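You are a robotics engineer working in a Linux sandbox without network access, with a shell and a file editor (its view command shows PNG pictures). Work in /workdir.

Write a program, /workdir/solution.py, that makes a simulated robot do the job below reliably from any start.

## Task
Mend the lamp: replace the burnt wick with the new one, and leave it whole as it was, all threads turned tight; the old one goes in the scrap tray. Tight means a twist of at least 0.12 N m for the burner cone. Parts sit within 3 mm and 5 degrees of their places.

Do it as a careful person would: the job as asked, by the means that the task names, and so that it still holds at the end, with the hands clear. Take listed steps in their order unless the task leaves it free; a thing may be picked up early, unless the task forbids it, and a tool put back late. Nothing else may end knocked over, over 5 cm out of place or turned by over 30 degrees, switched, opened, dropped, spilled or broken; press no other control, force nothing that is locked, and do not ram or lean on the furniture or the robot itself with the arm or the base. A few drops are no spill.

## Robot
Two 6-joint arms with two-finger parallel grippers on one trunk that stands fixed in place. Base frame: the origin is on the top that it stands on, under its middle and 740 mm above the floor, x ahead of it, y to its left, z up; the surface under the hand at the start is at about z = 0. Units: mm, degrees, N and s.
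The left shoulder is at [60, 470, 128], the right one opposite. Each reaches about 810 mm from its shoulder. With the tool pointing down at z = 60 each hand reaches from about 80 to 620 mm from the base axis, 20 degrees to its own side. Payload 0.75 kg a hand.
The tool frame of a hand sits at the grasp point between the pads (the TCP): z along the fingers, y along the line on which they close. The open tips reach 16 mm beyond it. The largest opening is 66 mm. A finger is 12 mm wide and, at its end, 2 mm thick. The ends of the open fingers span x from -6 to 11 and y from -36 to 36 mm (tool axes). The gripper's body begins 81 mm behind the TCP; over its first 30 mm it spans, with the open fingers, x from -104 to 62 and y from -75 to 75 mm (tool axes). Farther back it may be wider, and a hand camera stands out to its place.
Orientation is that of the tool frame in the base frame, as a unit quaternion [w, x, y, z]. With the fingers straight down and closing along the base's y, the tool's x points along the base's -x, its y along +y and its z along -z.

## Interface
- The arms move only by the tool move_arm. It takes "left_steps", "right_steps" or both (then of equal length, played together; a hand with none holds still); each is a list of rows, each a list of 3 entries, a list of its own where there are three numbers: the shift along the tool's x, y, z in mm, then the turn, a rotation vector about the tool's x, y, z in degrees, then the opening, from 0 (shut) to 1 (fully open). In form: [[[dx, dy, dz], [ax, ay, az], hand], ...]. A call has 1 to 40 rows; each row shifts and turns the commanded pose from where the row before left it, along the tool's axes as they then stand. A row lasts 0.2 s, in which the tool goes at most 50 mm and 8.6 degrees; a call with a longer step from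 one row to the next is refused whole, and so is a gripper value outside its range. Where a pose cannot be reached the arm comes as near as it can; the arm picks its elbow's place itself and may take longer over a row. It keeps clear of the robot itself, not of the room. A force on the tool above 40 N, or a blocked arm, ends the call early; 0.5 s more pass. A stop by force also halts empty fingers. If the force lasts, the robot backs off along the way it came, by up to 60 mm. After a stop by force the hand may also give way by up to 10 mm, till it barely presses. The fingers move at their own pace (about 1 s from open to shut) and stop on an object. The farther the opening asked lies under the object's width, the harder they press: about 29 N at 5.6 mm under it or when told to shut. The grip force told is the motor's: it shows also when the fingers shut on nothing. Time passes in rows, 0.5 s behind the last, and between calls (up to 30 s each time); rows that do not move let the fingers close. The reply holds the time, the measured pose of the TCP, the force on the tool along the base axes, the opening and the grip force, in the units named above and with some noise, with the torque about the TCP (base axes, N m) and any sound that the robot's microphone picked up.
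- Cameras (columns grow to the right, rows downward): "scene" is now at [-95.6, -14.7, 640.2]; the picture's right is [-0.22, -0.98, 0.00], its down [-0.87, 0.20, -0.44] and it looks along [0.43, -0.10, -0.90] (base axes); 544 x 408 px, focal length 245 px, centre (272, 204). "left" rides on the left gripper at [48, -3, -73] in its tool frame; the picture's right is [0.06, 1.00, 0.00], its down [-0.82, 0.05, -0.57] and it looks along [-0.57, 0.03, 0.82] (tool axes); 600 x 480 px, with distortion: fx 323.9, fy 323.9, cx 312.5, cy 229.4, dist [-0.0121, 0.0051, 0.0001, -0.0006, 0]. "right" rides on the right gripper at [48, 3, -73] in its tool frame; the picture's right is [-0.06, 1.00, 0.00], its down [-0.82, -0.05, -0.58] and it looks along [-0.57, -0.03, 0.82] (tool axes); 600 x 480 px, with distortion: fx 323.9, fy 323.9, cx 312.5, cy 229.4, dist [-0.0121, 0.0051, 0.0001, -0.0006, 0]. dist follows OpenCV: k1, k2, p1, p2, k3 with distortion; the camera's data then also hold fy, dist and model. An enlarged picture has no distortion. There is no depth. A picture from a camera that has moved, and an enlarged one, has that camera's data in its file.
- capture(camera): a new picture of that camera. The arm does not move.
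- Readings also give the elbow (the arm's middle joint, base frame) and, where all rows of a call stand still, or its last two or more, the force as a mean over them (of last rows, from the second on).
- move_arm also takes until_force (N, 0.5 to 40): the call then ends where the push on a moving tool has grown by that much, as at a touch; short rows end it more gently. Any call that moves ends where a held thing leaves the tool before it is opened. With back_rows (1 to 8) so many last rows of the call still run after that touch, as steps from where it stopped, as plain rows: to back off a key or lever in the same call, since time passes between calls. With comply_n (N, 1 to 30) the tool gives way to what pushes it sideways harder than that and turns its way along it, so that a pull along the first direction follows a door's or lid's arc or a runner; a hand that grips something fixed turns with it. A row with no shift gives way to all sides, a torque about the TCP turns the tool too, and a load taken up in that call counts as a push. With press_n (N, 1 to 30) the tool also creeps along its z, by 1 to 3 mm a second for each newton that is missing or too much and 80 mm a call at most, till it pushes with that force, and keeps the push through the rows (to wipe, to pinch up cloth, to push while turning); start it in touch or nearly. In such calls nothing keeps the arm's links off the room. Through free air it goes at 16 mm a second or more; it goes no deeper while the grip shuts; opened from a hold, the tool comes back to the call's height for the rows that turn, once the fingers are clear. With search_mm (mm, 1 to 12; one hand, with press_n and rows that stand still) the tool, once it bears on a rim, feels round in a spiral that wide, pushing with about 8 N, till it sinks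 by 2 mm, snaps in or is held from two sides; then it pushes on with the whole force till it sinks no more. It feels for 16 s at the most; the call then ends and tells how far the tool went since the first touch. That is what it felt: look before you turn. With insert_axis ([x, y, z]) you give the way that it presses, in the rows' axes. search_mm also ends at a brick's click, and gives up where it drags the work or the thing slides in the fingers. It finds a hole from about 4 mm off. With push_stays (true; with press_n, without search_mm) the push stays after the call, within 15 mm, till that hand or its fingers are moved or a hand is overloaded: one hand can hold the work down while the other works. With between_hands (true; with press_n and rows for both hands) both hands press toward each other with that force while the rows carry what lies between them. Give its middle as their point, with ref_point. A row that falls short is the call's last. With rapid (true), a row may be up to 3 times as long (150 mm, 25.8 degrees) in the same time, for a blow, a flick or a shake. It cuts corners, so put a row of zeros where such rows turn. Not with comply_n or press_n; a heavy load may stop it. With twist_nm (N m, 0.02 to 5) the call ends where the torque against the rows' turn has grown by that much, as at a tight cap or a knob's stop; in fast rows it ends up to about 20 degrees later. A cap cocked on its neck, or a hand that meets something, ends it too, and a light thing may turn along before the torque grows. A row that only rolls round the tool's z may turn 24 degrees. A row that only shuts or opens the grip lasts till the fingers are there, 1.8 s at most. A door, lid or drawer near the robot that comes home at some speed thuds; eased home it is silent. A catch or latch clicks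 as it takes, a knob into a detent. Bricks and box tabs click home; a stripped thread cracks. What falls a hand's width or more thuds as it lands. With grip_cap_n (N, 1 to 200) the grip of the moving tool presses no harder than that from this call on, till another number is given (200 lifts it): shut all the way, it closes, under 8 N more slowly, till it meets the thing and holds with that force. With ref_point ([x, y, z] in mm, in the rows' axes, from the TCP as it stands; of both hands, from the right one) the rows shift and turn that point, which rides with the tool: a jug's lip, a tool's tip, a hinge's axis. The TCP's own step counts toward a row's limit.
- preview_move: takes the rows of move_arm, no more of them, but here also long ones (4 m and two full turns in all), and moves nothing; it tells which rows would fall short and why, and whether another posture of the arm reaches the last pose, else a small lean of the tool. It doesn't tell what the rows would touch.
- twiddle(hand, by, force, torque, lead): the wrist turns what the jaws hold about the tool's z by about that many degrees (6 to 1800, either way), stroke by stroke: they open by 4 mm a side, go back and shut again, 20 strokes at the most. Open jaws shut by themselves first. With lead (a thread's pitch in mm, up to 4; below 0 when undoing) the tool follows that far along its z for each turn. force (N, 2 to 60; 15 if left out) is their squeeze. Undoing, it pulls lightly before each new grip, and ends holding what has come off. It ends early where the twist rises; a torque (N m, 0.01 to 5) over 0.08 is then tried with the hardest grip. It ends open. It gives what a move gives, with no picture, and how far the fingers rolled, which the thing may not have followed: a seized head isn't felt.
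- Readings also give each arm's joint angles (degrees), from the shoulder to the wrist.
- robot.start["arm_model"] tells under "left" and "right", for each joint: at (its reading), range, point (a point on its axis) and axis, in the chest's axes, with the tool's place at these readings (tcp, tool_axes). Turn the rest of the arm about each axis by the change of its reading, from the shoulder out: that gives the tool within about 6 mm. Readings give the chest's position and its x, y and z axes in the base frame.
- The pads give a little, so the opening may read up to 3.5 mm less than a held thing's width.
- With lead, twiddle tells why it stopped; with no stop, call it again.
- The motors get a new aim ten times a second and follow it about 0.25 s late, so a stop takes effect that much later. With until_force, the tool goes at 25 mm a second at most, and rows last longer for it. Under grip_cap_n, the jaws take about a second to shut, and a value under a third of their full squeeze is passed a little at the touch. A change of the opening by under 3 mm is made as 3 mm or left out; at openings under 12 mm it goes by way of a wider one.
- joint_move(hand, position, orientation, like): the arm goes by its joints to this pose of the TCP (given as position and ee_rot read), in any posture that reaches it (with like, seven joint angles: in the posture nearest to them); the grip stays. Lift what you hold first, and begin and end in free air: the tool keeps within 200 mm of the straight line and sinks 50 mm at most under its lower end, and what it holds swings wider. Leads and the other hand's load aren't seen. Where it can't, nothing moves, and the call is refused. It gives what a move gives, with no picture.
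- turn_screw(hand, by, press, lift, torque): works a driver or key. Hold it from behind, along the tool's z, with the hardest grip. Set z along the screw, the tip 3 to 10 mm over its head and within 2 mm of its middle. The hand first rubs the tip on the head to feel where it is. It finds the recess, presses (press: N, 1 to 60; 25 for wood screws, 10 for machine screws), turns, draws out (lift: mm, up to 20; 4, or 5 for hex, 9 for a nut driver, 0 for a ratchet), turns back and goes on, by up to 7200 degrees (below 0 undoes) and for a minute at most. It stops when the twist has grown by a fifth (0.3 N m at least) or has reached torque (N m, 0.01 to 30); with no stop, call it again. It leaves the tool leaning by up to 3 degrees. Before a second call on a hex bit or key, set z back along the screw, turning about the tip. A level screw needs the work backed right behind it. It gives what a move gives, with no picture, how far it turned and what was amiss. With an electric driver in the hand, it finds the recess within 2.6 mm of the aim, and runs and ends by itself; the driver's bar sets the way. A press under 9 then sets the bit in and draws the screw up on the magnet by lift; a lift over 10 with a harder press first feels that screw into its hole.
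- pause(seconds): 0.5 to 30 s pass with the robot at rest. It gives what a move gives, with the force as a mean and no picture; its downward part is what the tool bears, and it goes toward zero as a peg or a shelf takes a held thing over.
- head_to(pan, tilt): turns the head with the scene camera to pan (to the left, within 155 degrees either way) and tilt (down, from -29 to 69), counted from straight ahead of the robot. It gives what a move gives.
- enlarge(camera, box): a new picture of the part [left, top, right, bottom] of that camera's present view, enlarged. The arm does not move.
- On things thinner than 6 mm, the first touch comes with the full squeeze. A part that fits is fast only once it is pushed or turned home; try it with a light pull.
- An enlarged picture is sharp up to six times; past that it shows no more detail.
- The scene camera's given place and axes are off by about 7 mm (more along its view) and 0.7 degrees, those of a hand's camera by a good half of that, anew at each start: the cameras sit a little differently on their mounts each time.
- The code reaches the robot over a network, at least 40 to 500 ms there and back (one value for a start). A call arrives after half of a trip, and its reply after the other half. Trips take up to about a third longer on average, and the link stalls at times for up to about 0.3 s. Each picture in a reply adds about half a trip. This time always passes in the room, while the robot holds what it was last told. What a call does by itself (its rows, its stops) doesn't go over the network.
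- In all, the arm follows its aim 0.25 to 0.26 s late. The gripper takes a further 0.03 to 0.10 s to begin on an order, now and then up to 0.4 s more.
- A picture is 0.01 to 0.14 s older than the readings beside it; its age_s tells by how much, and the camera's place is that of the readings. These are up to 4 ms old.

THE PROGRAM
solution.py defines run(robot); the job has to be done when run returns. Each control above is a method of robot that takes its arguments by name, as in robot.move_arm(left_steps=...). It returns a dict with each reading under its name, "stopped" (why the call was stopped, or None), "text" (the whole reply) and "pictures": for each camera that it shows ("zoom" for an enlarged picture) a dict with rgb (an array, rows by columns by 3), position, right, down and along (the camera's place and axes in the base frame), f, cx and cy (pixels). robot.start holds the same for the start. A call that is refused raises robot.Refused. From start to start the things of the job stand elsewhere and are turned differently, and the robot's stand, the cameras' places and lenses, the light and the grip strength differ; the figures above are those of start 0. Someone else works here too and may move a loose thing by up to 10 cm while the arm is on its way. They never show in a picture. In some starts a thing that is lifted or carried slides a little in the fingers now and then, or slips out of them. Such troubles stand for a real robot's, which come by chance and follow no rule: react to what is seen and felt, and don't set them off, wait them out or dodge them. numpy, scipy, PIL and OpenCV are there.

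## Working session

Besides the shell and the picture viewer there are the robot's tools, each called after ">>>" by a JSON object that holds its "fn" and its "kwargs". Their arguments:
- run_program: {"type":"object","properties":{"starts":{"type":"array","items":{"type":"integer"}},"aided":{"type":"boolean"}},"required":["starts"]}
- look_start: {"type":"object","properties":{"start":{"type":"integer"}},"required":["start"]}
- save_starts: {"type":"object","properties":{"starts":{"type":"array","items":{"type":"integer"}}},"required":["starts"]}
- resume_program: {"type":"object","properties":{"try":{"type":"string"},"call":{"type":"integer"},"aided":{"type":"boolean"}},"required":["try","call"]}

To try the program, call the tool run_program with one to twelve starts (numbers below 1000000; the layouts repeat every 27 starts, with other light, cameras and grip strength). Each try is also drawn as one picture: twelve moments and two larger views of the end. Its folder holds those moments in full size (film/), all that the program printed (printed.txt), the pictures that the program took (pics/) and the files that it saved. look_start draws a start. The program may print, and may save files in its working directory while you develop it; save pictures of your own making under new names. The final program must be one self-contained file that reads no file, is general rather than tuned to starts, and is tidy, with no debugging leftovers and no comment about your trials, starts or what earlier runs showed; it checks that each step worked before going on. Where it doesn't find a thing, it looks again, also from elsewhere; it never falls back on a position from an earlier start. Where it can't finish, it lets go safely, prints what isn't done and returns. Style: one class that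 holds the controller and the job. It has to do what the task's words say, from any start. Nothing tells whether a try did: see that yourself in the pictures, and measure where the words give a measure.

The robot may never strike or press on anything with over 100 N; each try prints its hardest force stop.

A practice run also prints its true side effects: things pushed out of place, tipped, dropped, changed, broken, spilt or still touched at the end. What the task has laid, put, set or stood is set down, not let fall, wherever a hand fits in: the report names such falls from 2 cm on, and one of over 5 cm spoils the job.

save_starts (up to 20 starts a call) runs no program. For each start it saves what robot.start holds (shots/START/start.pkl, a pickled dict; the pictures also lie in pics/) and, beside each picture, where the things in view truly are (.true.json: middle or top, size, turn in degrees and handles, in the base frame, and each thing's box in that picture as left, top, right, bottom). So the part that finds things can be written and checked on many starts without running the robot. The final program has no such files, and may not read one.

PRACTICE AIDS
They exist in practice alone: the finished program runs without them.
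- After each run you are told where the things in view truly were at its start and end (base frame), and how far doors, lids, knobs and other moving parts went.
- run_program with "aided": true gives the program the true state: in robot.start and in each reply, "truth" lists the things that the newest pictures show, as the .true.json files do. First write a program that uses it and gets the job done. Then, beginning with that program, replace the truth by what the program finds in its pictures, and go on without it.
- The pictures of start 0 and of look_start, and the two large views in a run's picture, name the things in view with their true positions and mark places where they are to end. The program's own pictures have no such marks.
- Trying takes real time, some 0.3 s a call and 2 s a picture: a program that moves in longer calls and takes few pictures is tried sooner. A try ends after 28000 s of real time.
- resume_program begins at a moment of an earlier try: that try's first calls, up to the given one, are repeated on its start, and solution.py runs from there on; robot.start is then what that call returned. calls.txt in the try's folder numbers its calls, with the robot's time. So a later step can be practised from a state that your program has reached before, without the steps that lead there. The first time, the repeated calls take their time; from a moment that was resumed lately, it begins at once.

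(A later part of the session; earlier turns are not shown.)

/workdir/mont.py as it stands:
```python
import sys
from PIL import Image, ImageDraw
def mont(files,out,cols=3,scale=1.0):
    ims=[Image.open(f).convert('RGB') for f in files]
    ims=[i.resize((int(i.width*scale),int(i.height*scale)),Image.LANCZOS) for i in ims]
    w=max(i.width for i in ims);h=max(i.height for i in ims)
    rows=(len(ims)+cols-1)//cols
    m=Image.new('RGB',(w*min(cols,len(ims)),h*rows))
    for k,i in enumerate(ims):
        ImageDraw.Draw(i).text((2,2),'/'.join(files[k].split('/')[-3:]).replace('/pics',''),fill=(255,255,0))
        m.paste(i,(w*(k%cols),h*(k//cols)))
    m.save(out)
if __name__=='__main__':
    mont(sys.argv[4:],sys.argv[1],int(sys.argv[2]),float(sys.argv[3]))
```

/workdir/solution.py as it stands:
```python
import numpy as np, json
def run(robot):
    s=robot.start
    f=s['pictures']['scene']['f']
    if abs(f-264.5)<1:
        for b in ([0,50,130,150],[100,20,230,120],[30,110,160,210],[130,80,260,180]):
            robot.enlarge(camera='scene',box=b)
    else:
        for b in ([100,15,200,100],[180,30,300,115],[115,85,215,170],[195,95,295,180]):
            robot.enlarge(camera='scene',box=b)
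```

View /workdir/pics/a.png

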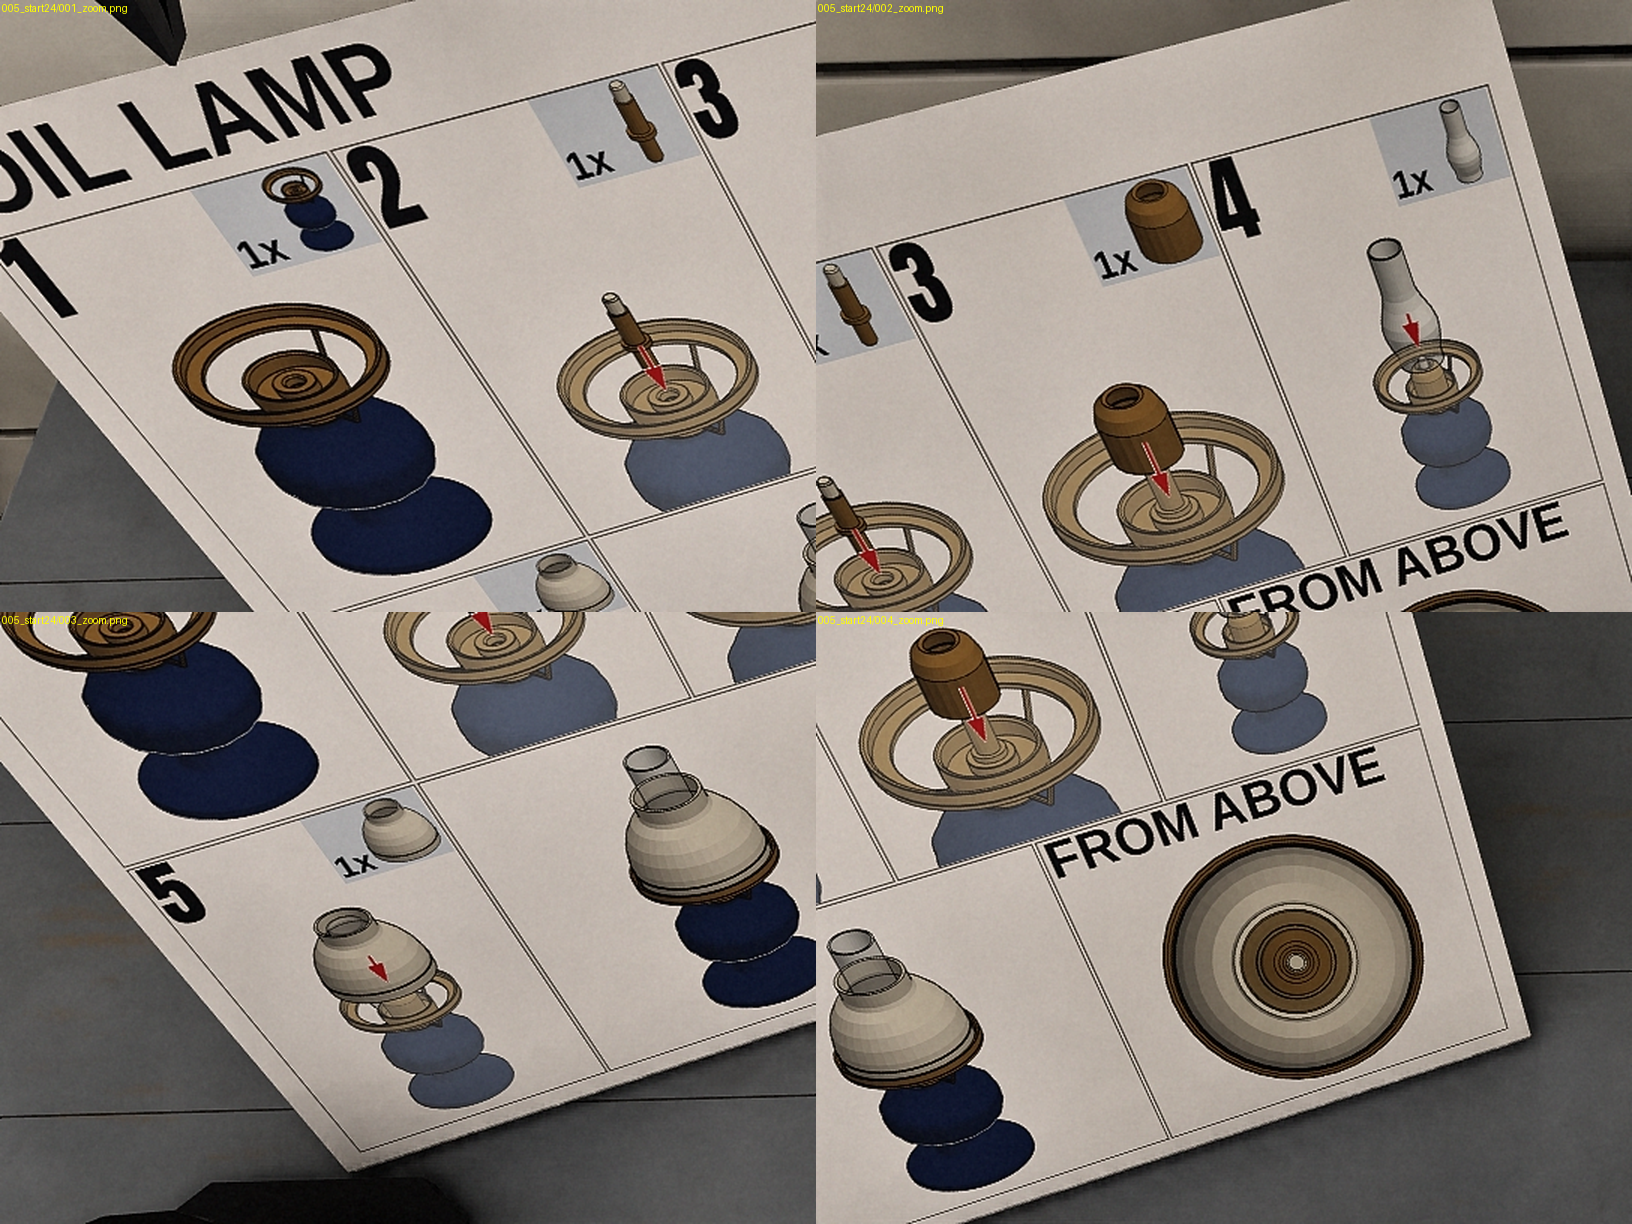

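View /workdir/runs/005_start24/film.png

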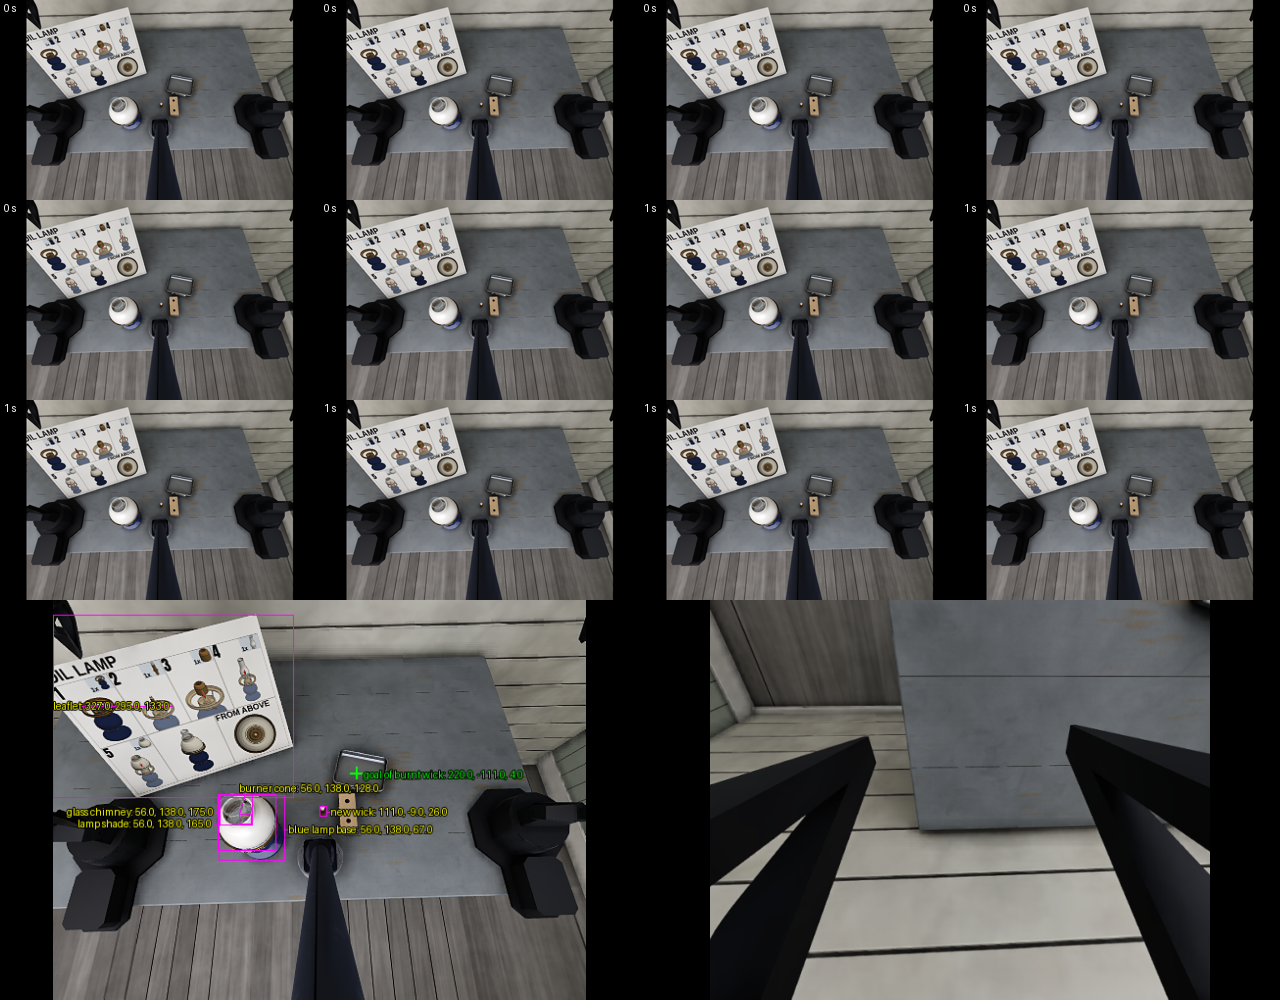

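```bash
cd /workdir; cat > lib0.py <<'E'
import numpy as np, json, pickle, time
from scipy.spatial.transform import Rotation as Rot
SH={'left':np.array([60.,470,128]),'right':np.array([60.,-470,128])}
def down(yaw,tilt=0):
    return Rot.from_euler('ZY',[yaw,-tilt],degrees=True).as_matrix()@np.diag([-1.,1,-1])
class C:
    def __init__(s,robot):
        s.r=robot; s.last=robot.start; s.cmd={h:s.pose(h) for h in SH}; s.open={h:min(1,s.last[h+'_grip_width']/66) for h in SH}; s.log=[]; s.n=0
        s.rec('start',robot.start)
    def rec(s,tag,r):
        s.last={**s.last,**r}
        d={k:v for k,v in r.items()}
        d['tag']=tag; d['cmd']=dict(s.cmd); d['n']=s.n; s.n+=1
        d['pictures']={c:{a:b for a,b in p.items() if a!='rgb'} for c,p in r.get('pictures',{}).items()}
        s.log.append(d); pickle.dump(s.log,open('log.pkl','wb'))
    def pose(s,h):
        q=s.last[h+'_ee_rot']
        return np.array(s.last[h+'_position'],float),Rot.from_quat([q[1],q[2],q[3],q[0]]).as_matrix()
    def rows(s,h,p,R,step=30,astep=7,op=None):
        p0,R0=s.cmd[h]
        rv=Rot.from_matrix(R0.T@R).as_rotvec()
        n=int(max(1,np.ceil(np.linalg.norm(p-p0)/step),np.ceil(np.degrees(np.linalg.norm(rv))/astep)))
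        out=[];Rk=R0
        for k in range(n):
            out.append([(Rk.T@(p-p0)/n).tolist(),(np.degrees(rv)/n).tolist(),s.open[h] if op is None else op])
            Rk=Rk@Rot.from_rotvec(rv/n).as_matrix()
        return out
    def go(s,h,p,R=None,step=30,astep=7,op=None,still=0,tag='go',**kw):
        p=np.array(p,float)
        if R is None:R=s.cmd[h][1]
        if op is not None:s.open[h]=op
        rows=s.rows(h,p,R,step,astep,op)+[[[0,0,0],[0,0,0],s.open[h]]]*still
        s.cmd[h]=(p,R)
        for i in range(0,len(rows),40):
            t=time.time()
            r=s.r.move_arm(**{h+'_steps':rows[i:i+40]},**kw)
            s.rec(tag,r)
            if r['stopped']:break
        pm,Rm=s.pose(h)
        print(s.n-1,tag,h,'cmd',p.round(1),'err',(pm-p).round(1),'rot',np.degrees(Rot.from_matrix(Rm@R.T).as_rotvec()).round(1),'F',r[h+'_contact_force'],'w',r[h+'_grip_width'],r[h+'_grasp_force'],r['stopped'],list(r['pictures']),'t',r['clock'])
        return r
    def call(s,name,**kw):
        r=getattr(s.r,name)(**kw); s.rec(name,r); return r
    def truth(s,name,r=None):
        for t in (r or s.last)['truth']:
            if t['name']==name: return t
E
cat > exp.py <<'E'
def run(robot):
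    c=C(robot); h='left'
    L=np.array(c.truth('blue lamp base')['centre']); L[2]=0
    d=L-SH[h]; yaw=np.degrees(np.arctan2(d[1],d[0])); u=np.array([np.cos(np.radians(yaw)),np.sin(np.radians(yaw)),0])
    Z=np.array([0,0,1.])
    r=c.go(h,L-120*u+300*Z,down(yaw)); print(r['text'])
    c.call('capture',camera=h)
    c.go(h,c.cmd[h][0],still=3)
    for p in (L-60*u+300*Z,L+290*Z,L+260*Z):
        c.go(h,p); c.call('capture',camera=h)
    for k in range(5): c.go(h,c.cmd[h][0]+u*1)
    for k in range(5): c.go(h,c.cmd[h][0]-u*1)
    v=np.cross(Z,u)
    for k in range(5): c.go(h,c.cmd[h][0]+v*1)
    for k in range(5): c.go(h,c.cmd[h][0]-v*1)
    for k in range(5): c.go(h,c.cmd[h][0]+Z*1)
    for k in range(5): c.go(h,c.cmd[h][0]-Z*1)
    print(c.call('pause',seconds=3)['text'])
    print(c.call('preview_move',left_steps=[[[0,0,-150],[0,0,0],1]])['text'])
E
cat lib0.py exp.py > solution.py
```

```text
(no output)
```

>>> {"fn": "run_program", "kwargs": {"starts": [0], "aided": true}}

```text
start 0: the program ran to its end; ended at 35 s after 41 calls; force stops 0; side effects: none; picture: runs/006_start0/film.png
truly, at the start (base frame, mm): blue lamp base middle [213.0, 139.0, 67.0], turned -74.0 degrees; new wick middle [212.0, -83.0, 26.0], turned 77.0 degrees; glass chimney middle [213.0, 139.0, 175.0], turned -74.0 degrees; lamp shade middle [213.0, 139.0, 165.0], turned -74.0 degrees; scrap tray top [31.0, -156.0, 4.0], turned -64.0 degrees; leaflet middle [300.0, 490.0, 133.0], turned -70.0 degrees
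truly, at the end (base frame, mm): blue lamp base middle [213.0, 139.0, 67.0], turned -74.0 degrees; new wick middle [212.0, -83.0, 26.0], turned 77.0 degrees; glass chimney middle [213.0, 139.0, 175.0], turned -74.0 degrees; lamp shade middle [213.0, 139.0, 165.0], turned -74.0 degrees; burner cone middle [213.0, 139.0, 128.0], turned -74.0 degrees; burnt wick middle [213.0, 139.0, 126.0], turned -74.0 degrees; scrap tray top [31.0, -156.0, 4.0], turned -64.0 degrees; leaflet middle [300.0, 490.0, 133.0], turned -70.0 degrees; scrap tray middle [31.0, -156.0, 11.0], turned -64.0 degrees
e [] t 22.0
28 go left cmd [213.9 139.4 260. ] err [ 1.8 -1.  -3. ] rot [ 0.6  0.  -0.1] F [2.4, -5.2, 3.9] w 66.0 0.0 None [] t 22.8
29 go left cmd [213. 139. 260.] err [ 1.4 -1.  -3.1] rot [ 0.7 -0.  -0.1] F [1.7, -2.3, 1.6] w 66.0 0.1 None [] t 23.6
30 go left cmd [213. 139. 261.] err [ 0.5 -1.2 -4.1] rot [ 0.7 -0.  -0.1] F [1.5, -2.2, -0.3] w 66.0 0.0 None [] t 24.4
31 go left cmd [213. 139. 262.] err [ 0.2 -0.9 -4.8] rot [ 0.8  0.  -0.1] F [-1.9, 7.2, -8.0] w 66.0 0.0 None [] t 25.2
32 go left cmd [213. 139. 263.] err [-0.2 -1.  -5.4] rot [ 0.8  0.  -0.1] F [-1.8, 5.9, -7.6] w 66.0 0.2 None [] t 26.0
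33 go left cmd [213. 139. 264.] err [ 0.1 -1.1 -4.4] rot [ 0.7  0.1 -0.1] F [-3.0, 7.9, -7.7] w 66.0 0.2 None [] t 26.8
34 go left cmd [213. 139. 265.] err [-0.1 -1.1 -4.4] rot [ 0.7  0.1 -0.1] F [-3.3, 7.0, -8.6] w 66.0 0.1 None [] t 27.6
35 go left cmd [213. 139. 264.] err [ 0.  -1.1 -3.2] rot [ 0.7  0.1 -0.1] F [0.0, 0.1, -1.2] w 66.0 0.1 None [] t 28.4
36 go left cmd [213. 139. 263.] err [ 0.  -1.1 -2.2] rot [ 0.7  0.1 -0.1] F [1.5, -3.9, 2.4] w 66.0 0.0 None [] t 29.2
37 go left cmd [213. 139. 262.] err [ 0.2 -1.4 -1.4] rot [ 0.6 -0.1 -0.1] F [4.1, -7.7, 6.4] w 66.0 0.1 None [] t 30.0
38 go left cmd [213. 139. 261.] err [ 0.6 -1.7 -1.1] rot [ 0.4 -0.2 -0.1] F [2.7, -6.9, 7.1] w 66.0 0.1 None [] t 30.8
39 go left cmd [213. 139. 260.] err [ 0.5 -2.2 -1.3] rot [ 0.4 -0.2 -0.1] F [3.4, -5.7, 6.4] w 66.0 0.1 None [] t 31.6
clock: 35.2
left_position: [213.6, 136.8, 257.9]
left_ee_rot: [-0.001, 0.539, 0.842, 0.004]
left_contact_force: [1.3, -4.0, 4.2]
left_mean force: [2.41, -5.6, 5.46]
left_ft_torque: [0.25, 0.2, 0.01]
left_grip_width: 66.0
left_grasp_force: 0.0
left_joint angles: [65.4, 2.0, 0.0, 81.9, -0.3, 96.6, 0.1]
left_elbow: [89.0, 405.8, 426.0]
right_position: [300.2, -469.7, 326.4]
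right_ee_rot: [-0.004, -0.002, 1.0, 0.0]
right_contact_force: [0.0, 0.2, -0.1]
right_mean force: [-0.36, -0.25, -0.18]
right_ft_torque: [0.0, -0.05, 0.03]
right_grip_width: 66.0
right_grasp_force: 0.2
right_joint angles: [0.1, -19.2, 0.0, 90.7, 0.0, 109.1, -0.1]
right_elbow: [18.1, -470.1, 431.0]
chest position: [-0.0, -0.0, 128.0]
chest axes: [[1.0, 0.0, 0.0], [0.0, 1.0, 0.0], [0.0, 0.0, 1.0]]
head pan, tilt: [-12.8, 63.6]
left hand would fall short: row 1 (row 1: joint 5 at its end (1 is at the shoulder); short by 24.0 mm and 0.0 degrees; no clear posture reaches the last pose from here; it does with the tool turned by [-10.0, -28.0, 0.0] degrees about the base axes)
```

```bash
cd /workdir; ls runs; ls runs/006*/ runs/006*/pics | head -50
```

```text
002_start1
004_start24
004_start36
004_start4
005_start24
006_start0
runs/006_start0/:
calls.txt
film
film.png
log.pkl
pics
printed.txt
solution.py

runs/006_start0/pics:
000_left.json
000_left.png
000_right.json
000_right.png
000_scene.json
000_scene.png
002_left.json
002_left.png
006_left.json
006_left.png
008_left.json
008_left.png
010_left.json
010_left.png
```

```bash
cd /workdir; grep -E '^[0-9]+ go' runs/006_start0/printed.txt | cut -c1-150 | head -30; python3 mont.py pics/a.png 2 1 runs/006_start0/pics/0{02,06,08,10}_left.png
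```

```text
1 go left cmd [162.7 247.9 300. ] err [ 1.6 -2.1 -2.5] rot [0.7 0.1 0.5] F [4.2, -8.6, 8.3] w 66.0 0.0 None [] t 2.6
3 go left cmd [162.7 247.9 300. ] err [ 0.6 -2.1 -2.5] rot [0.7 0.1 0.3] F [5.1, -7.2, 6.9] w 66.0 0.0 None [] t 4.1
4 go left cmd [187.8 193.5 300. ] err [-3.6  3.3  0.5] rot [ 0.4  0.  -0.1] F [-4.9, 8.3, -7.8] w 66.0 0.2 None [] t 5.1
6 go left cmd [213. 139. 290.] err [-3.4  1.8  1.8] rot [ 0.3 -0.  -0.1] F [-5.4, 11.4, -8.8] w 66.0 0.0 None [] t 6.5
8 go left cmd [213. 139. 260.] err [-0.8 -1.8  3.4] rot [0.6 0.  0. ] F [2.8, -7.8, 6.2] w 66.0 0.1 None [] t 7.4
10 go left cmd [213.4 138.1 260. ] err [-0.6 -1.1  1.3] rot [0.6 0.  0. ] F [1.6, -5.5, 6.3] w 66.0 0.1 None [] t 8.4
11 go left cmd [213.8 137.2 260. ] err [-0.5 -0.7  1.1] rot [0.4 0.  0. ] F [0.8, -5.6, 6.7] w 66.0 0.1 None [] t 9.2
12 go left cmd [214.3 136.3 260. ] err [-1.1  0.2  1. ] rot [0.4 0.  0. ] F [-1.9, 4.1, -0.6] w 66.0 0.1 None [] t 10.0
13 go left cmd [214.7 135.4 260. ] err [-1.3  1.2  1. ] rot [0.4 0.  0. ] F [-2.8, 4.6, -1.4] w 66.0 0.0 None [] t 10.8
14 go left cmd [215.1 134.5 260. ] err [-1.6  1.9  1. ] rot [ 0.4 -0.1 -0.1] F [-1.9, 6.6, -0.8] w 66.0 0.0 None [] t 11.6
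15 go left cmd [214.7 135.4 260. ] err [-1.2  0.8  1. ] rot [ 0.3 -0.  -0.1] F [-0.3, 0.4, 1.8] w 66.0 0.1 None [] t 12.4
16 go left cmd [214.3 136.3 260. ] err [-0.9 -0.1  1. ] rot [ 0.3 -0.  -0.1] F [1.2, -2.8, 5.4] w 66.0 0.0 None [] t 13.2
17 go left cmd [213.8 137.2 260. ] err [-0.4 -1.   0.6] rot [ 0.3 -0.  -0.1] F [2.9, -5.5, 7.0] w 66.0 0.0 None [] t 14.0
18 go left cmd [213.4 138.1 260. ] err [ 0.4 -2.1  0.4] rot [ 0.3 -0.  -0.1] F [2.0, -4.5, 6.5] w 66.0 0.0 None [] t 14.8
19 go left cmd [213. 139. 260.] err [ 0.5 -2.1 -1.6] rot [ 0.6  0.  -0.1] F [3.8, -8.2, 6.2] w 66.0 0.1 None [] t 15.6
20 go left cmd [213.9 139.4 260. ] err [ 0.1 -2.1 -1.8] rot [ 0.6  0.  -0.1] F [2.2, -9.5, 6.3] w 66.0 0.0 None [] t 16.4
21 go left cmd [214.8 139.8 260. ] err [ 1.  -1.7 -2.5] rot [ 0.6  0.  -0.1] F [3.1, -9.0, 6.8] w 66.0 0.1 None [] t 17.2
22 go left cmd [215.7 140.3 260. ] err [ 0.3 -2.1 -2.6] rot [ 0.6  0.  -0.1] F [2.7, -5.9, 3.8] w 66.0 0.1 None [] t 18.0
23 go left cmd [216.6 140.7 260. ] err [ 0.9 -1.7 -2.7] rot [ 0.6  0.  -0.1] F [1.5, -7.8, 5.7] w 66.0 0.1 None [] t 18.9
24 go left cmd [217.5 141.1 260. ] err [ 0.9 -1.8 -2.8] rot [ 0.6  0.  -0.1] F [0.3, -4.2, 3.4] w 66.0 0.1 None [] t 19.6
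25 go left cmd [216.6 140.7 260. ] err [ 1.7 -1.4 -2.8] rot [ 0.6  0.  -0.1] F [1.1, -1.5, 2.3] w 66.0 0.1 None [] t 20.4
26 go left cmd [215.7 140.3 260. ] err [ 1.5 -1.3 -3. ] rot [ 0.6  0.  -0.1] F [3.2, -7.2, 5.3] w 66.0 0.0 None [] t 21.2
27 go left cmd [214.8 139.8 260. ] err [ 1.9 -1.2 -2.9] rot [ 0.6  0.  -0.1] F [3.0, -4.4, 4.1] w 66.0 0.0 None [] t 22.0
28 go left cmd [213.9 139.4 260. ] err [ 1.8 -1.  -3. ] rot [ 0.6  0.  -0.1] F [2.4, -5.2, 3.9] w 66.0 0.0 None [] t 22.8
29 go left cmd [213. 139. 260.] err [ 1.4 -1.  -3.1] rot [ 0.7 -0.  -0.1] F [1.7, -2.3, 1.6] w 66.0 0.1 None [] t 23.6
30 go left cmd [213. 139. 261.] err [ 0.5 -1.2 -4.1] rot [ 0.7 -0.  -0.1] F [1.5, -2.2, -0.3] w 66.0 0.0 None [] t 24.4
31 go left cmd [213. 139. 262.] err [ 0.2 -0.9 -4.8] rot [ 0.8  0.  -0.1] F [-1.9, 7.2, -8.0] w 66.0 0.0 None [] t 25.2
32 go left cmd [213. 139. 263.] err [-0.2 -1.  -5.4] rot [ 0.8  0.  -0.1] F [-1.8, 5.9, -7.6] w 66.0 0.2 None [] t 26.0
33 go left cmd [213. 139. 264.] err [ 0.1 -1.1 -4.4] rot [ 0.7  0.1 -0.1] F [-3.0, 7.9, -7.7] w 66.0 0.2 None [] t 26.8
34 go left cmd [213. 139. 265.] err [-0.1 -1.1 -4.4] rot [ 0.7  0.1 -0.1] F [-3.3, 7.0, -8.6] w 66.0 0.1 None [] t 27.6
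```

View /workdir/pics/a.png

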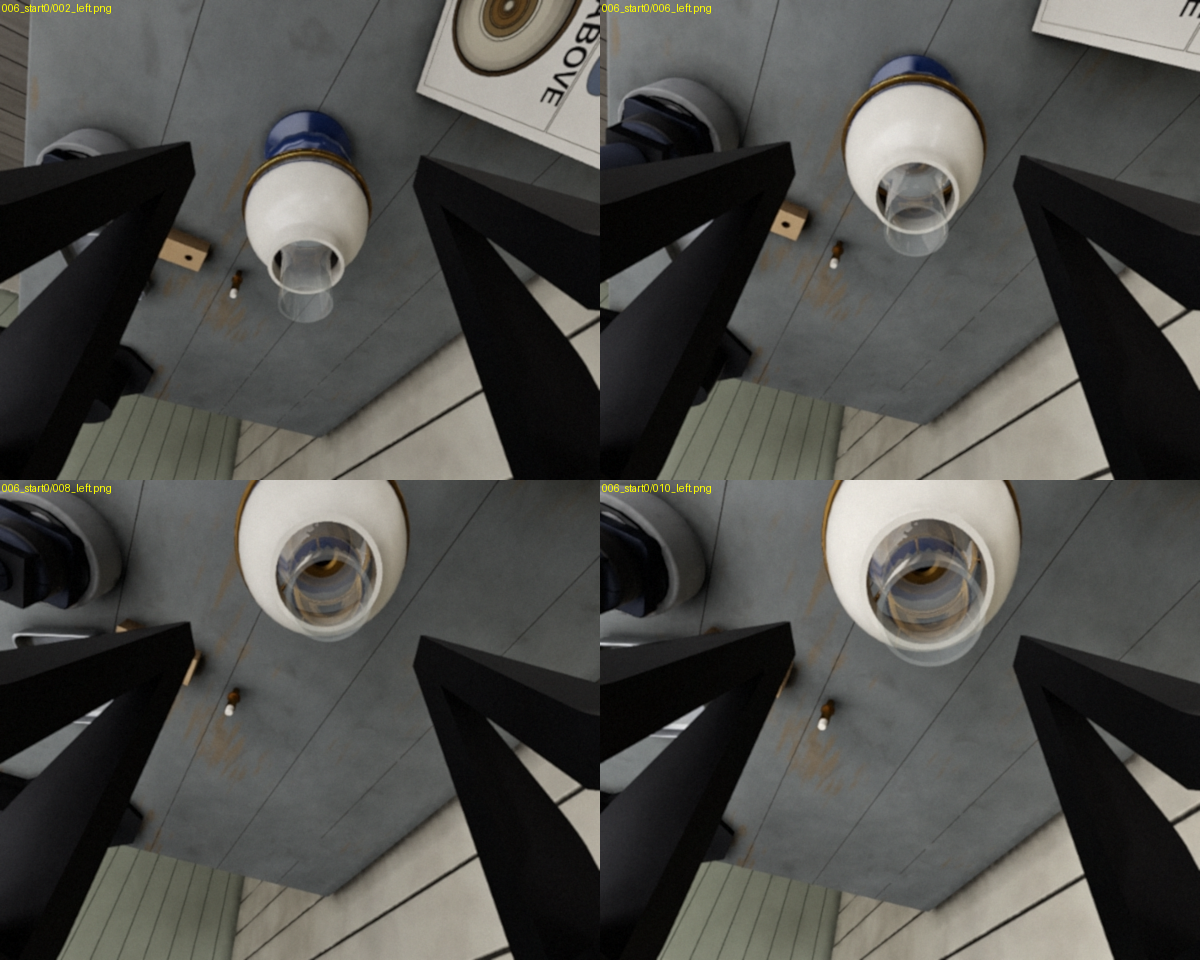

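```bash
cd /workdir; cat > dev.py <<'E'
import numpy as np, json, cv2, pickle, glob
from PIL import Image
from scipy.spatial.transform import Rotation as Rot
def load(f):
    p=json.load(open(f.replace('.png','.json')))
    p={k:(np.array(v,float) if isinstance(v,list) else v) for k,v in p.items()}
    p['rgb']=np.array(Image.open(f).convert('RGB')); return p
def camR(p): return Rot.from_matrix(np.array([p['right'],p['down'],p['along']]).T).as_matrix()
def proj(p,X,R=None,t=None):
    R=camR(p) if R is None else R; t=p['position'] if t is None else t
    c=(np.asarray(X,float)-t)@R
    x=c[...,0]/c[...,2];y=c[...,1]/c[...,2]
    if 'dist' in p:
        k1,k2,p1,p2,k3=p['dist']; r=x*x+y*y; s=1+r*(k1+r*(k2+r*k3))
        x,y=x*s+2*p1*x*y+p2*(r+2*x*x),y*s+p1*(r+2*y*y)+2*p2*x*y
    return np.stack([p['cx']+p['f']*x,p['cy']+p.get('fy',p['f'])*y],-1)
def circ(c,r,z,n=90):
    a=np.linspace(0,2*np.pi,n,endpoint=False)
    return np.stack([c[0]+r*np.cos(a),c[1]+r*np.sin(a),np.full(n,float(z))],1)
def draw(im,uv,col=(255,0,0),s=1,r=1):
    for u in uv.reshape(-1,2):
        if np.all(np.abs(u)<5000): cv2.circle(im,(int((u[0])*s*16-8),int((u[1])*s*16-8)),int(r*16),col,-1,cv2.LINE_AA,4)
E
cat > o1.py <<'E'
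from dev import *
ims=[]
for n in (2,6,8,10):
    p=load(f'runs/006_start0/pics/{n:03d}_left.png'); im=p['rgb'].copy()
    for r,z in((57,134),(27,203),(19,237),(45,0)): draw(im,proj(p,circ((213,139),r,z)))
    draw(im,proj(p,[[212,-83,0],[212,-83,52]]),(0,255,0),r=2)
    ims.append(im)
Image.fromarray(np.vstack([np.hstack(ims[:2]),np.hstack(ims[2:])])).save('pics/a.png')
E
python3 o1.py
```

```text
(no output)
```

View /workdir/pics/a.png

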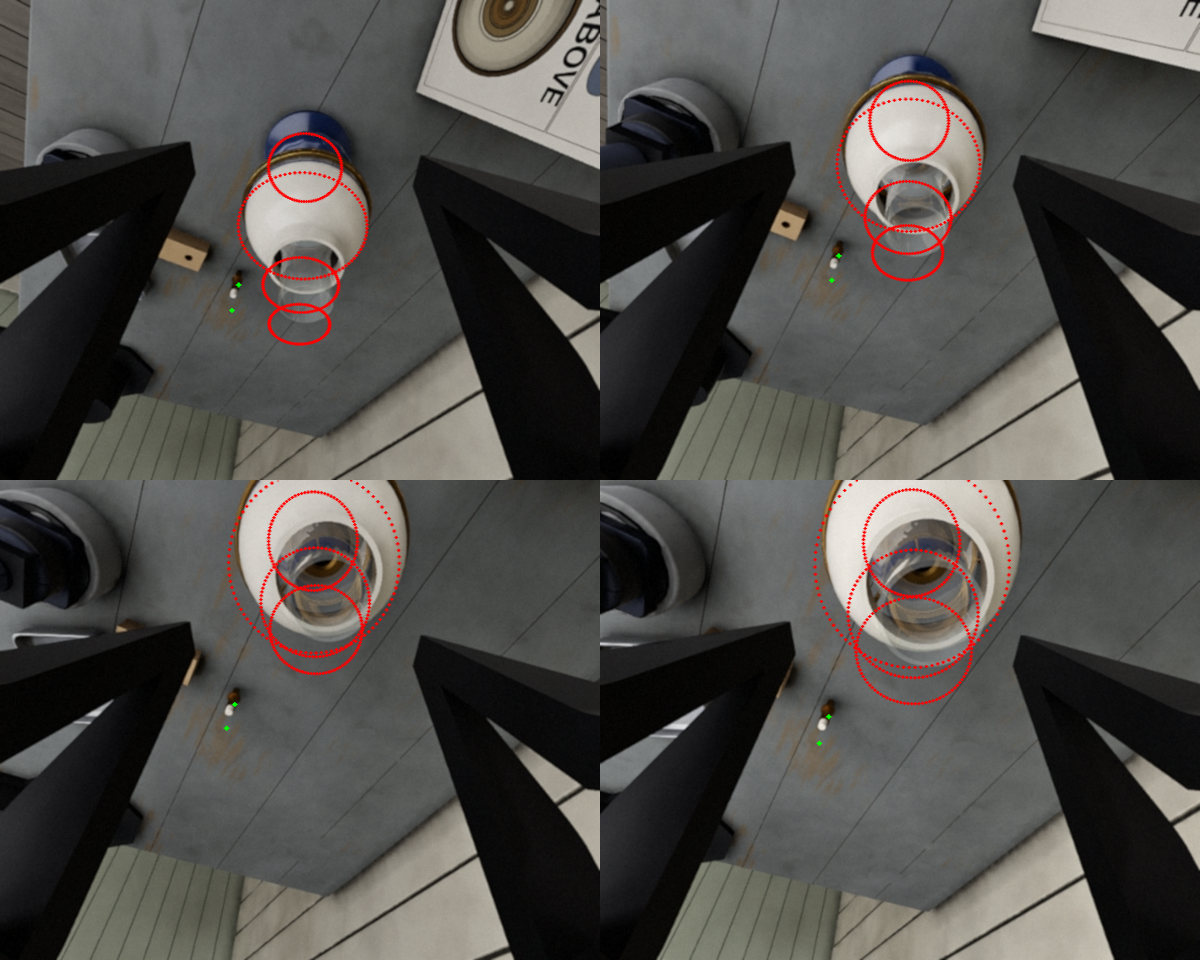

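```bash
cd /workdir; cat > exp.py <<'E'
def run(robot):
    c=C(robot); h='left'
    L=np.array(c.truth('blue lamp base')['centre']); L[2]=0
    def yawof(p): d=p-SH[h]; return np.degrees(np.arctan2(d[1],d[0]))
    yaw=yawof(L); u=np.array([np.cos(np.radians(yaw)),np.sin(np.radians(yaw)),0])
    Z=np.array([0,0,1.]); v=np.cross(Z,u)
    P=L-70*u+295*Z; R=down(yaw)
    c.go(h,P,R,still=2); c.call('capture',camera=h)
    for d in (u,v,Z):
        for sg in (1,-1):
            c.go(h,P+sg*20*d,R); c.go(h,P,R,step=8,still=3); c.call('capture',camera=h)
    for d in (u,v,Z):
        for sg in (1,-1):
            c.go(h,P,Rot.from_rotvec(d*sg*.15).as_matrix()@R); c.go(h,P,R,astep=3,still=3); c.call('capture',camera=h)
    rs=np.random.RandomState(0)
    for k in range(36):
        p=L+u*rs.uniform(-150,70)+v*rs.uniform(-100,100)+Z*rs.uniform(295,330)
        R=down(yawof(p)+rs.uniform(-60,60),rs.uniform(-20,20))
        c.go(h,p,R,still=2); c.call('capture',camera=h)
    p=np.array([330,40,300.]); c.go(h,p,down(yawof(p),20))
    for z in (250,200,150,100,60,120,200):
        p=np.array([330,40,z]); c.go(h,p,down(yawof(p)+rs.uniform(-30,10),rs.uniform(-5,5)),still=2); c.call('capture',camera=h)
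E
cat lib0.py exp.py > solution.py
```

```text
(no output)
```

>>> {"fn": "run_program", "kwargs": {"starts": [0,27], "aided": true}}

```text
start 0: the program ran to its end; ended at 146 s after 125 calls; force stops 0; side effects: none; picture: runs/007_start0/film.png
truly, at the start (base frame, mm): blue lamp base middle [213.0, 139.0, 67.0], turned -74.0 degrees; new wick middle [212.0, -83.0, 26.0], turned 77.0 degrees; glass chimney middle [213.0, 139.0, 175.0], turned -74.0 degrees; lamp shade middle [213.0, 139.0, 165.0], turned -74.0 degrees; scrap tray top [31.0, -156.0, 4.0], turned -64.0 degrees; leaflet middle [300.0, 490.0, 133.0], turned -70.0 degrees
truly, at the end (base frame, mm): blue lamp base middle [213.0, 139.0, 67.0], turned -74.0 degrees; new wick middle [212.0, -83.0, 26.0], turned 77.0 degrees; glass chimney middle [213.0, 139.0, 175.0], turned -74.0 degrees; lamp shade middle [213.0, 139.0, 165.0], turned -74.0 degrees; scrap tray top [31.0, -156.0, 4.0], turned -64.0 degrees; scrap tray middle [31.0, -156.0, 11.0], turned -64.0 degrees
rr [-22.7  17.6  -3.1] rot [-1.9 -3.1 -2.6] F [-3.9, 11.5, -11.6] w 66.0 0.0 None [] t 101.9
89 go left cmd [118.8 113.7 305.6] err [-22.8  21.6  -6.9] rot [-2.3 -3.3 -2.9] F [0.7, -2.4, 6.8] w 66.0 0.0 None [] t 103.8
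91 go left cmd [194.2 145.8 299.7] err [-21.7  13.8 -11.8] rot [-0.9 -2.9 -2.7] F [4.2, -11.6, 8.9] w 66.0 0.2 None [] t 106.0
93 go left cmd [218.1 163.4 317.9] err [-21.2  16.7  -5. ] rot [-2.2 -3.1 -3.1] F [-6.1, 9.6, -10.7] w 66.0 0.0 None [] t 108.5
95 go left cmd [208.8  85.  310.3] err [-25.8  18.2  -2.8] rot [-1.5 -2.8 -3.2] F [-2.2, 11.7, -6.7] w 66.0 0.1 None [] t 110.5
97 go left cmd [142.5 101.  327.2] err [-23.6  18.2 -11.5] rot [-1.  -3.  -2.6] F [0.8, -10.4, 7.4] w 66.0 0.0 None [] t 112.6
99 go left cmd [230.7 276.2 300.7] err [-12.6  15.5  -4.9] rot [-2.7 -3.4 -3.1] F [-0.1, -2.6, 3.7] w 66.0 0.1 None [] t 115.2
101 go left cmd [284.1 131.6 314.9] err [-21.5  14.1  -1.3] rot [-2.1 -3.  -2.7] F [-9.2, 16.6, -13.7] w 66.0 0.0 None [] t 117.5
103 go left cmd [206.  132.  320.3] err [-22.2  13.7  -9.5] rot [-1.1 -2.5 -3.1] F [3.8, -11.7, 8.6] w 66.0 0.0 None [] t 120.5
105 go left cmd [140.4  63.3 307.6] err [-24.6  22.7  -6.2] rot [-1.8 -3.3 -2.9] F [-2.7, 17.2, -12.6] w 66.0 0.1 None [] t 123.0
107 go left cmd [117.3 133.7 302. ] err [-21.3  17.4 -12.8] rot [-1.  -3.  -3.1] F [1.1, -11.0, 8.1] w 66.0 0.0 None [] t 126.8
109 go left cmd [142.7 217.5 327.5] err [-19.4  20.7 -10.2] rot [-2.1 -3.  -3.5] F [-4.3, 6.9, -9.2] w 66.0 0.0 None [] t 130.7
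111 go left cmd [330.  40. 300.] err [-28.9  11.1   3.6] rot [-1.3 -2.5 -2.9] F [-8.3, 12.6, -8.8] w 66.0 0.1 None [] t 133.3
112 go left cmd [330.  40. 250.] err [-24.3   8.7   6. ] rot [-2.2 -3.  -2.9] F [-9.5, 16.2, -10.5] w 66.0 0.0 None [] t 135.3
114 go left cmd [330.  40. 200.] err [-23.1   6.2   8.7] rot [-2.5 -3.  -3.5] F [3.5, -3.4, 6.2] w 66.0 0.1 None [] t 137.1
116 go left cmd [330.  40. 150.] err [-18.7   1.6  -7.1] rot [-0.5 -1.9 -3.4] F [10.6, -17.2, 2.7] w 66.0 0.1 None [] t 138.9
118 go left cmd [330.  40. 100.] err [-17.    1.1   8.3] rot [-2.1 -2.9 -3. ] F [-0.6, 0.5, 3.2] w 66.0 0.1 None [] t 140.6
120 go left cmd [330.  40.  60.] err [-14.9   0.    7.9] rot [-2.4 -3.1 -3.6] F [0.9, -2.0, 4.3] w 66.0 0.0 None [] t 142.2
122 go left cmd [330.  40. 120.] err [-18.4   4.3 -12.5] rot [ 0.1 -1.6 -2.7] F [0.4, 1.1, -7.7] w 66.0 0.0 None [] t 143.7
124 go left cmd [330.  40. 200.] err [-22.    3.  -11.9] rot [-0.1 -1.7 -2.9] F [-1.6, 0.5, -8.1] w 66.0 0.1 None [] t 145.5

start 27: the program ran to its end; ended at 193 s after 125 calls; force stops 0; side effects: none; picture: runs/007_start27/film.png
truly, at the start (base frame, mm): blue lamp base middle [213.0, 139.0, 67.0], turned -74.0 degrees; new wick middle [212.0, -83.0, 26.0], turned 77.0 degrees; glass chimney middle [213.0, 139.0, 175.0], turned -74.0 degrees; lamp shade middle [213.0, 139.0, 165.0], turned -74.0 degrees; scrap tray top [31.0, -156.0, 4.0], turned -64.0 degrees; leaflet middle [300.0, 490.0, 133.0], turned -70.0 degrees
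truly, at the end (base frame, mm): blue lamp base middle [213.0, 139.0, 67.0], turned -74.0 degrees; new wick middle [212.0, -83.0, 26.0], turned 77.0 degrees; glass chimney middle [213.0, 139.0, 175.0], turned -74.0 degrees; lamp shade middle [213.0, 139.0, 165.0], turned -74.0 degrees; scrap tray top [31.0, -156.0, 4.0], turned -64.0 degrees; scrap tray middle [31.0, -156.0, 11.0], turned -64.0 degrees
5] err [-21.7  18.6  -4.1] rot [-1.8 -3.1 -2.5] F [-3.0, 6.7, -4.3] w 66.1 0.0 None [] t 134.7
89 go left cmd [118.8 113.7 305.6] err [-21.8  20.9  -5.8] rot [-2.3 -3.5 -2.6] F [0.3, -1.1, 4.7] w 66.1 0.1 None [] t 137.4
91 go left cmd [194.2 145.8 299.7] err [-18.7  13.  -11.2] rot [-0.6 -2.9 -2.7] F [2.9, -12.6, 9.6] w 66.1 0.0 None [] t 140.3
93 go left cmd [218.1 163.4 317.9] err [-20.7  17.2  -5.2] rot [-1.9 -3.2 -3.2] F [-5.3, 8.5, -10.7] w 66.1 0.2 None [] t 143.6
95 go left cmd [208.8  85.  310.3] err [-24.7  19.5  -4.1] rot [-1.3 -2.9 -2.9] F [-2.8, 13.0, -8.2] w 66.1 0.0 None [] t 146.3
97 go left cmd [142.5 101.  327.2] err [-22.8  16.6 -12.3] rot [-0.6 -3.  -2.4] F [0.6, -11.9, 8.4] w 66.1 0.2 None [] t 149.2
99 go left cmd [230.7 276.2 300.7] err [-13.1  14.7  -5.9] rot [-2.4 -3.3 -3. ] F [2.0, -3.2, 4.7] w 66.1 0.1 None [] t 152.5
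101 go left cmd [284.1 131.6 314.9] err [-23.2  13.5  -1.4] rot [-2.1 -3.  -2.8] F [-9.5, 16.5, -14.7] w 66.1 0.1 None [] t 155.7
103 go left cmd [206.  132.  320.3] err [-21.9  13.9 -10.7] rot [-1.  -2.8 -2.9] F [2.4, -12.4, 7.8] w 66.1 0.0 None [] t 159.5
105 go left cmd [140.4  63.3 307.6] err [-23.7  20.7  -6. ] rot [-1.7 -3.5 -2.7] F [-2.2, 18.1, -12.2] w 66.1 0.1 None [] t 162.8
107 go left cmd [117.3 133.7 302. ] err [-20.4  17.  -14.7] rot [-0.7 -3.2 -2.9] F [1.7, -9.8, 6.5] w 66.1 0.1 None [] t 167.3
109 go left cmd [142.7 217.5 327.5] err [-18.8  20.4 -11. ] rot [-1.8 -3.5 -3.4] F [-2.3, 5.4, -6.9] w 66.1 0.1 None [] t 172.0
111 go left cmd [330.  40. 300.] err [-29.   12.9   4.4] rot [-1.1 -2.9 -3.1] F [-7.7, 12.6, -8.6] w 66.1 0.0 None [] t 175.4
112 go left cmd [330.  40. 250.] err [-23.4   8.7   4.5] rot [-1.9 -2.8 -2.7] F [-10.1, 17.9, -11.8] w 66.1 0.1 None [] t 177.7
114 go left cmd [330.  40. 200.] err [-20.8   6.7   9.1] rot [-2.2 -3.1 -3.1] F [1.6, -3.6, 7.1] w 66.1 0.1 None [] t 180.2
116 go left cmd [330.  40. 150.] err [-18.3   3.4  -9.7] rot [-0.3 -2.  -3.2] F [9.5, -18.4, 2.6] w 66.1 0.1 None [] t 182.8
118 go left cmd [330.  40. 100.] err [-15.4   1.7   8.8] rot [-1.9 -3.1 -3.1] F [0.8, -2.8, 5.9] w 66.1 0.1 None [] t 185.3
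120 go left cmd [330.  40.  60.] err [-13.6   0.5   8.6] rot [-2.2 -3.1 -3.3] F [0.4, -3.3, 4.7] w 66.1 0.1 None [] t 187.6
122 go left cmd [330.  40. 120.] err [-16.6   5.4 -14.9] rot [ 0.2 -1.8 -2.7] F [0.5, 1.7, -7.9] w 66.1 0.1 None [] t 189.9
124 go left cmd [330.  40. 200.] err [-21.    4.9 -13.3] rot [ 0.3 -1.9 -3.1] F [-1.6, 1.2, -7.0] w 66.1 0.0 None [] t 192.4
```

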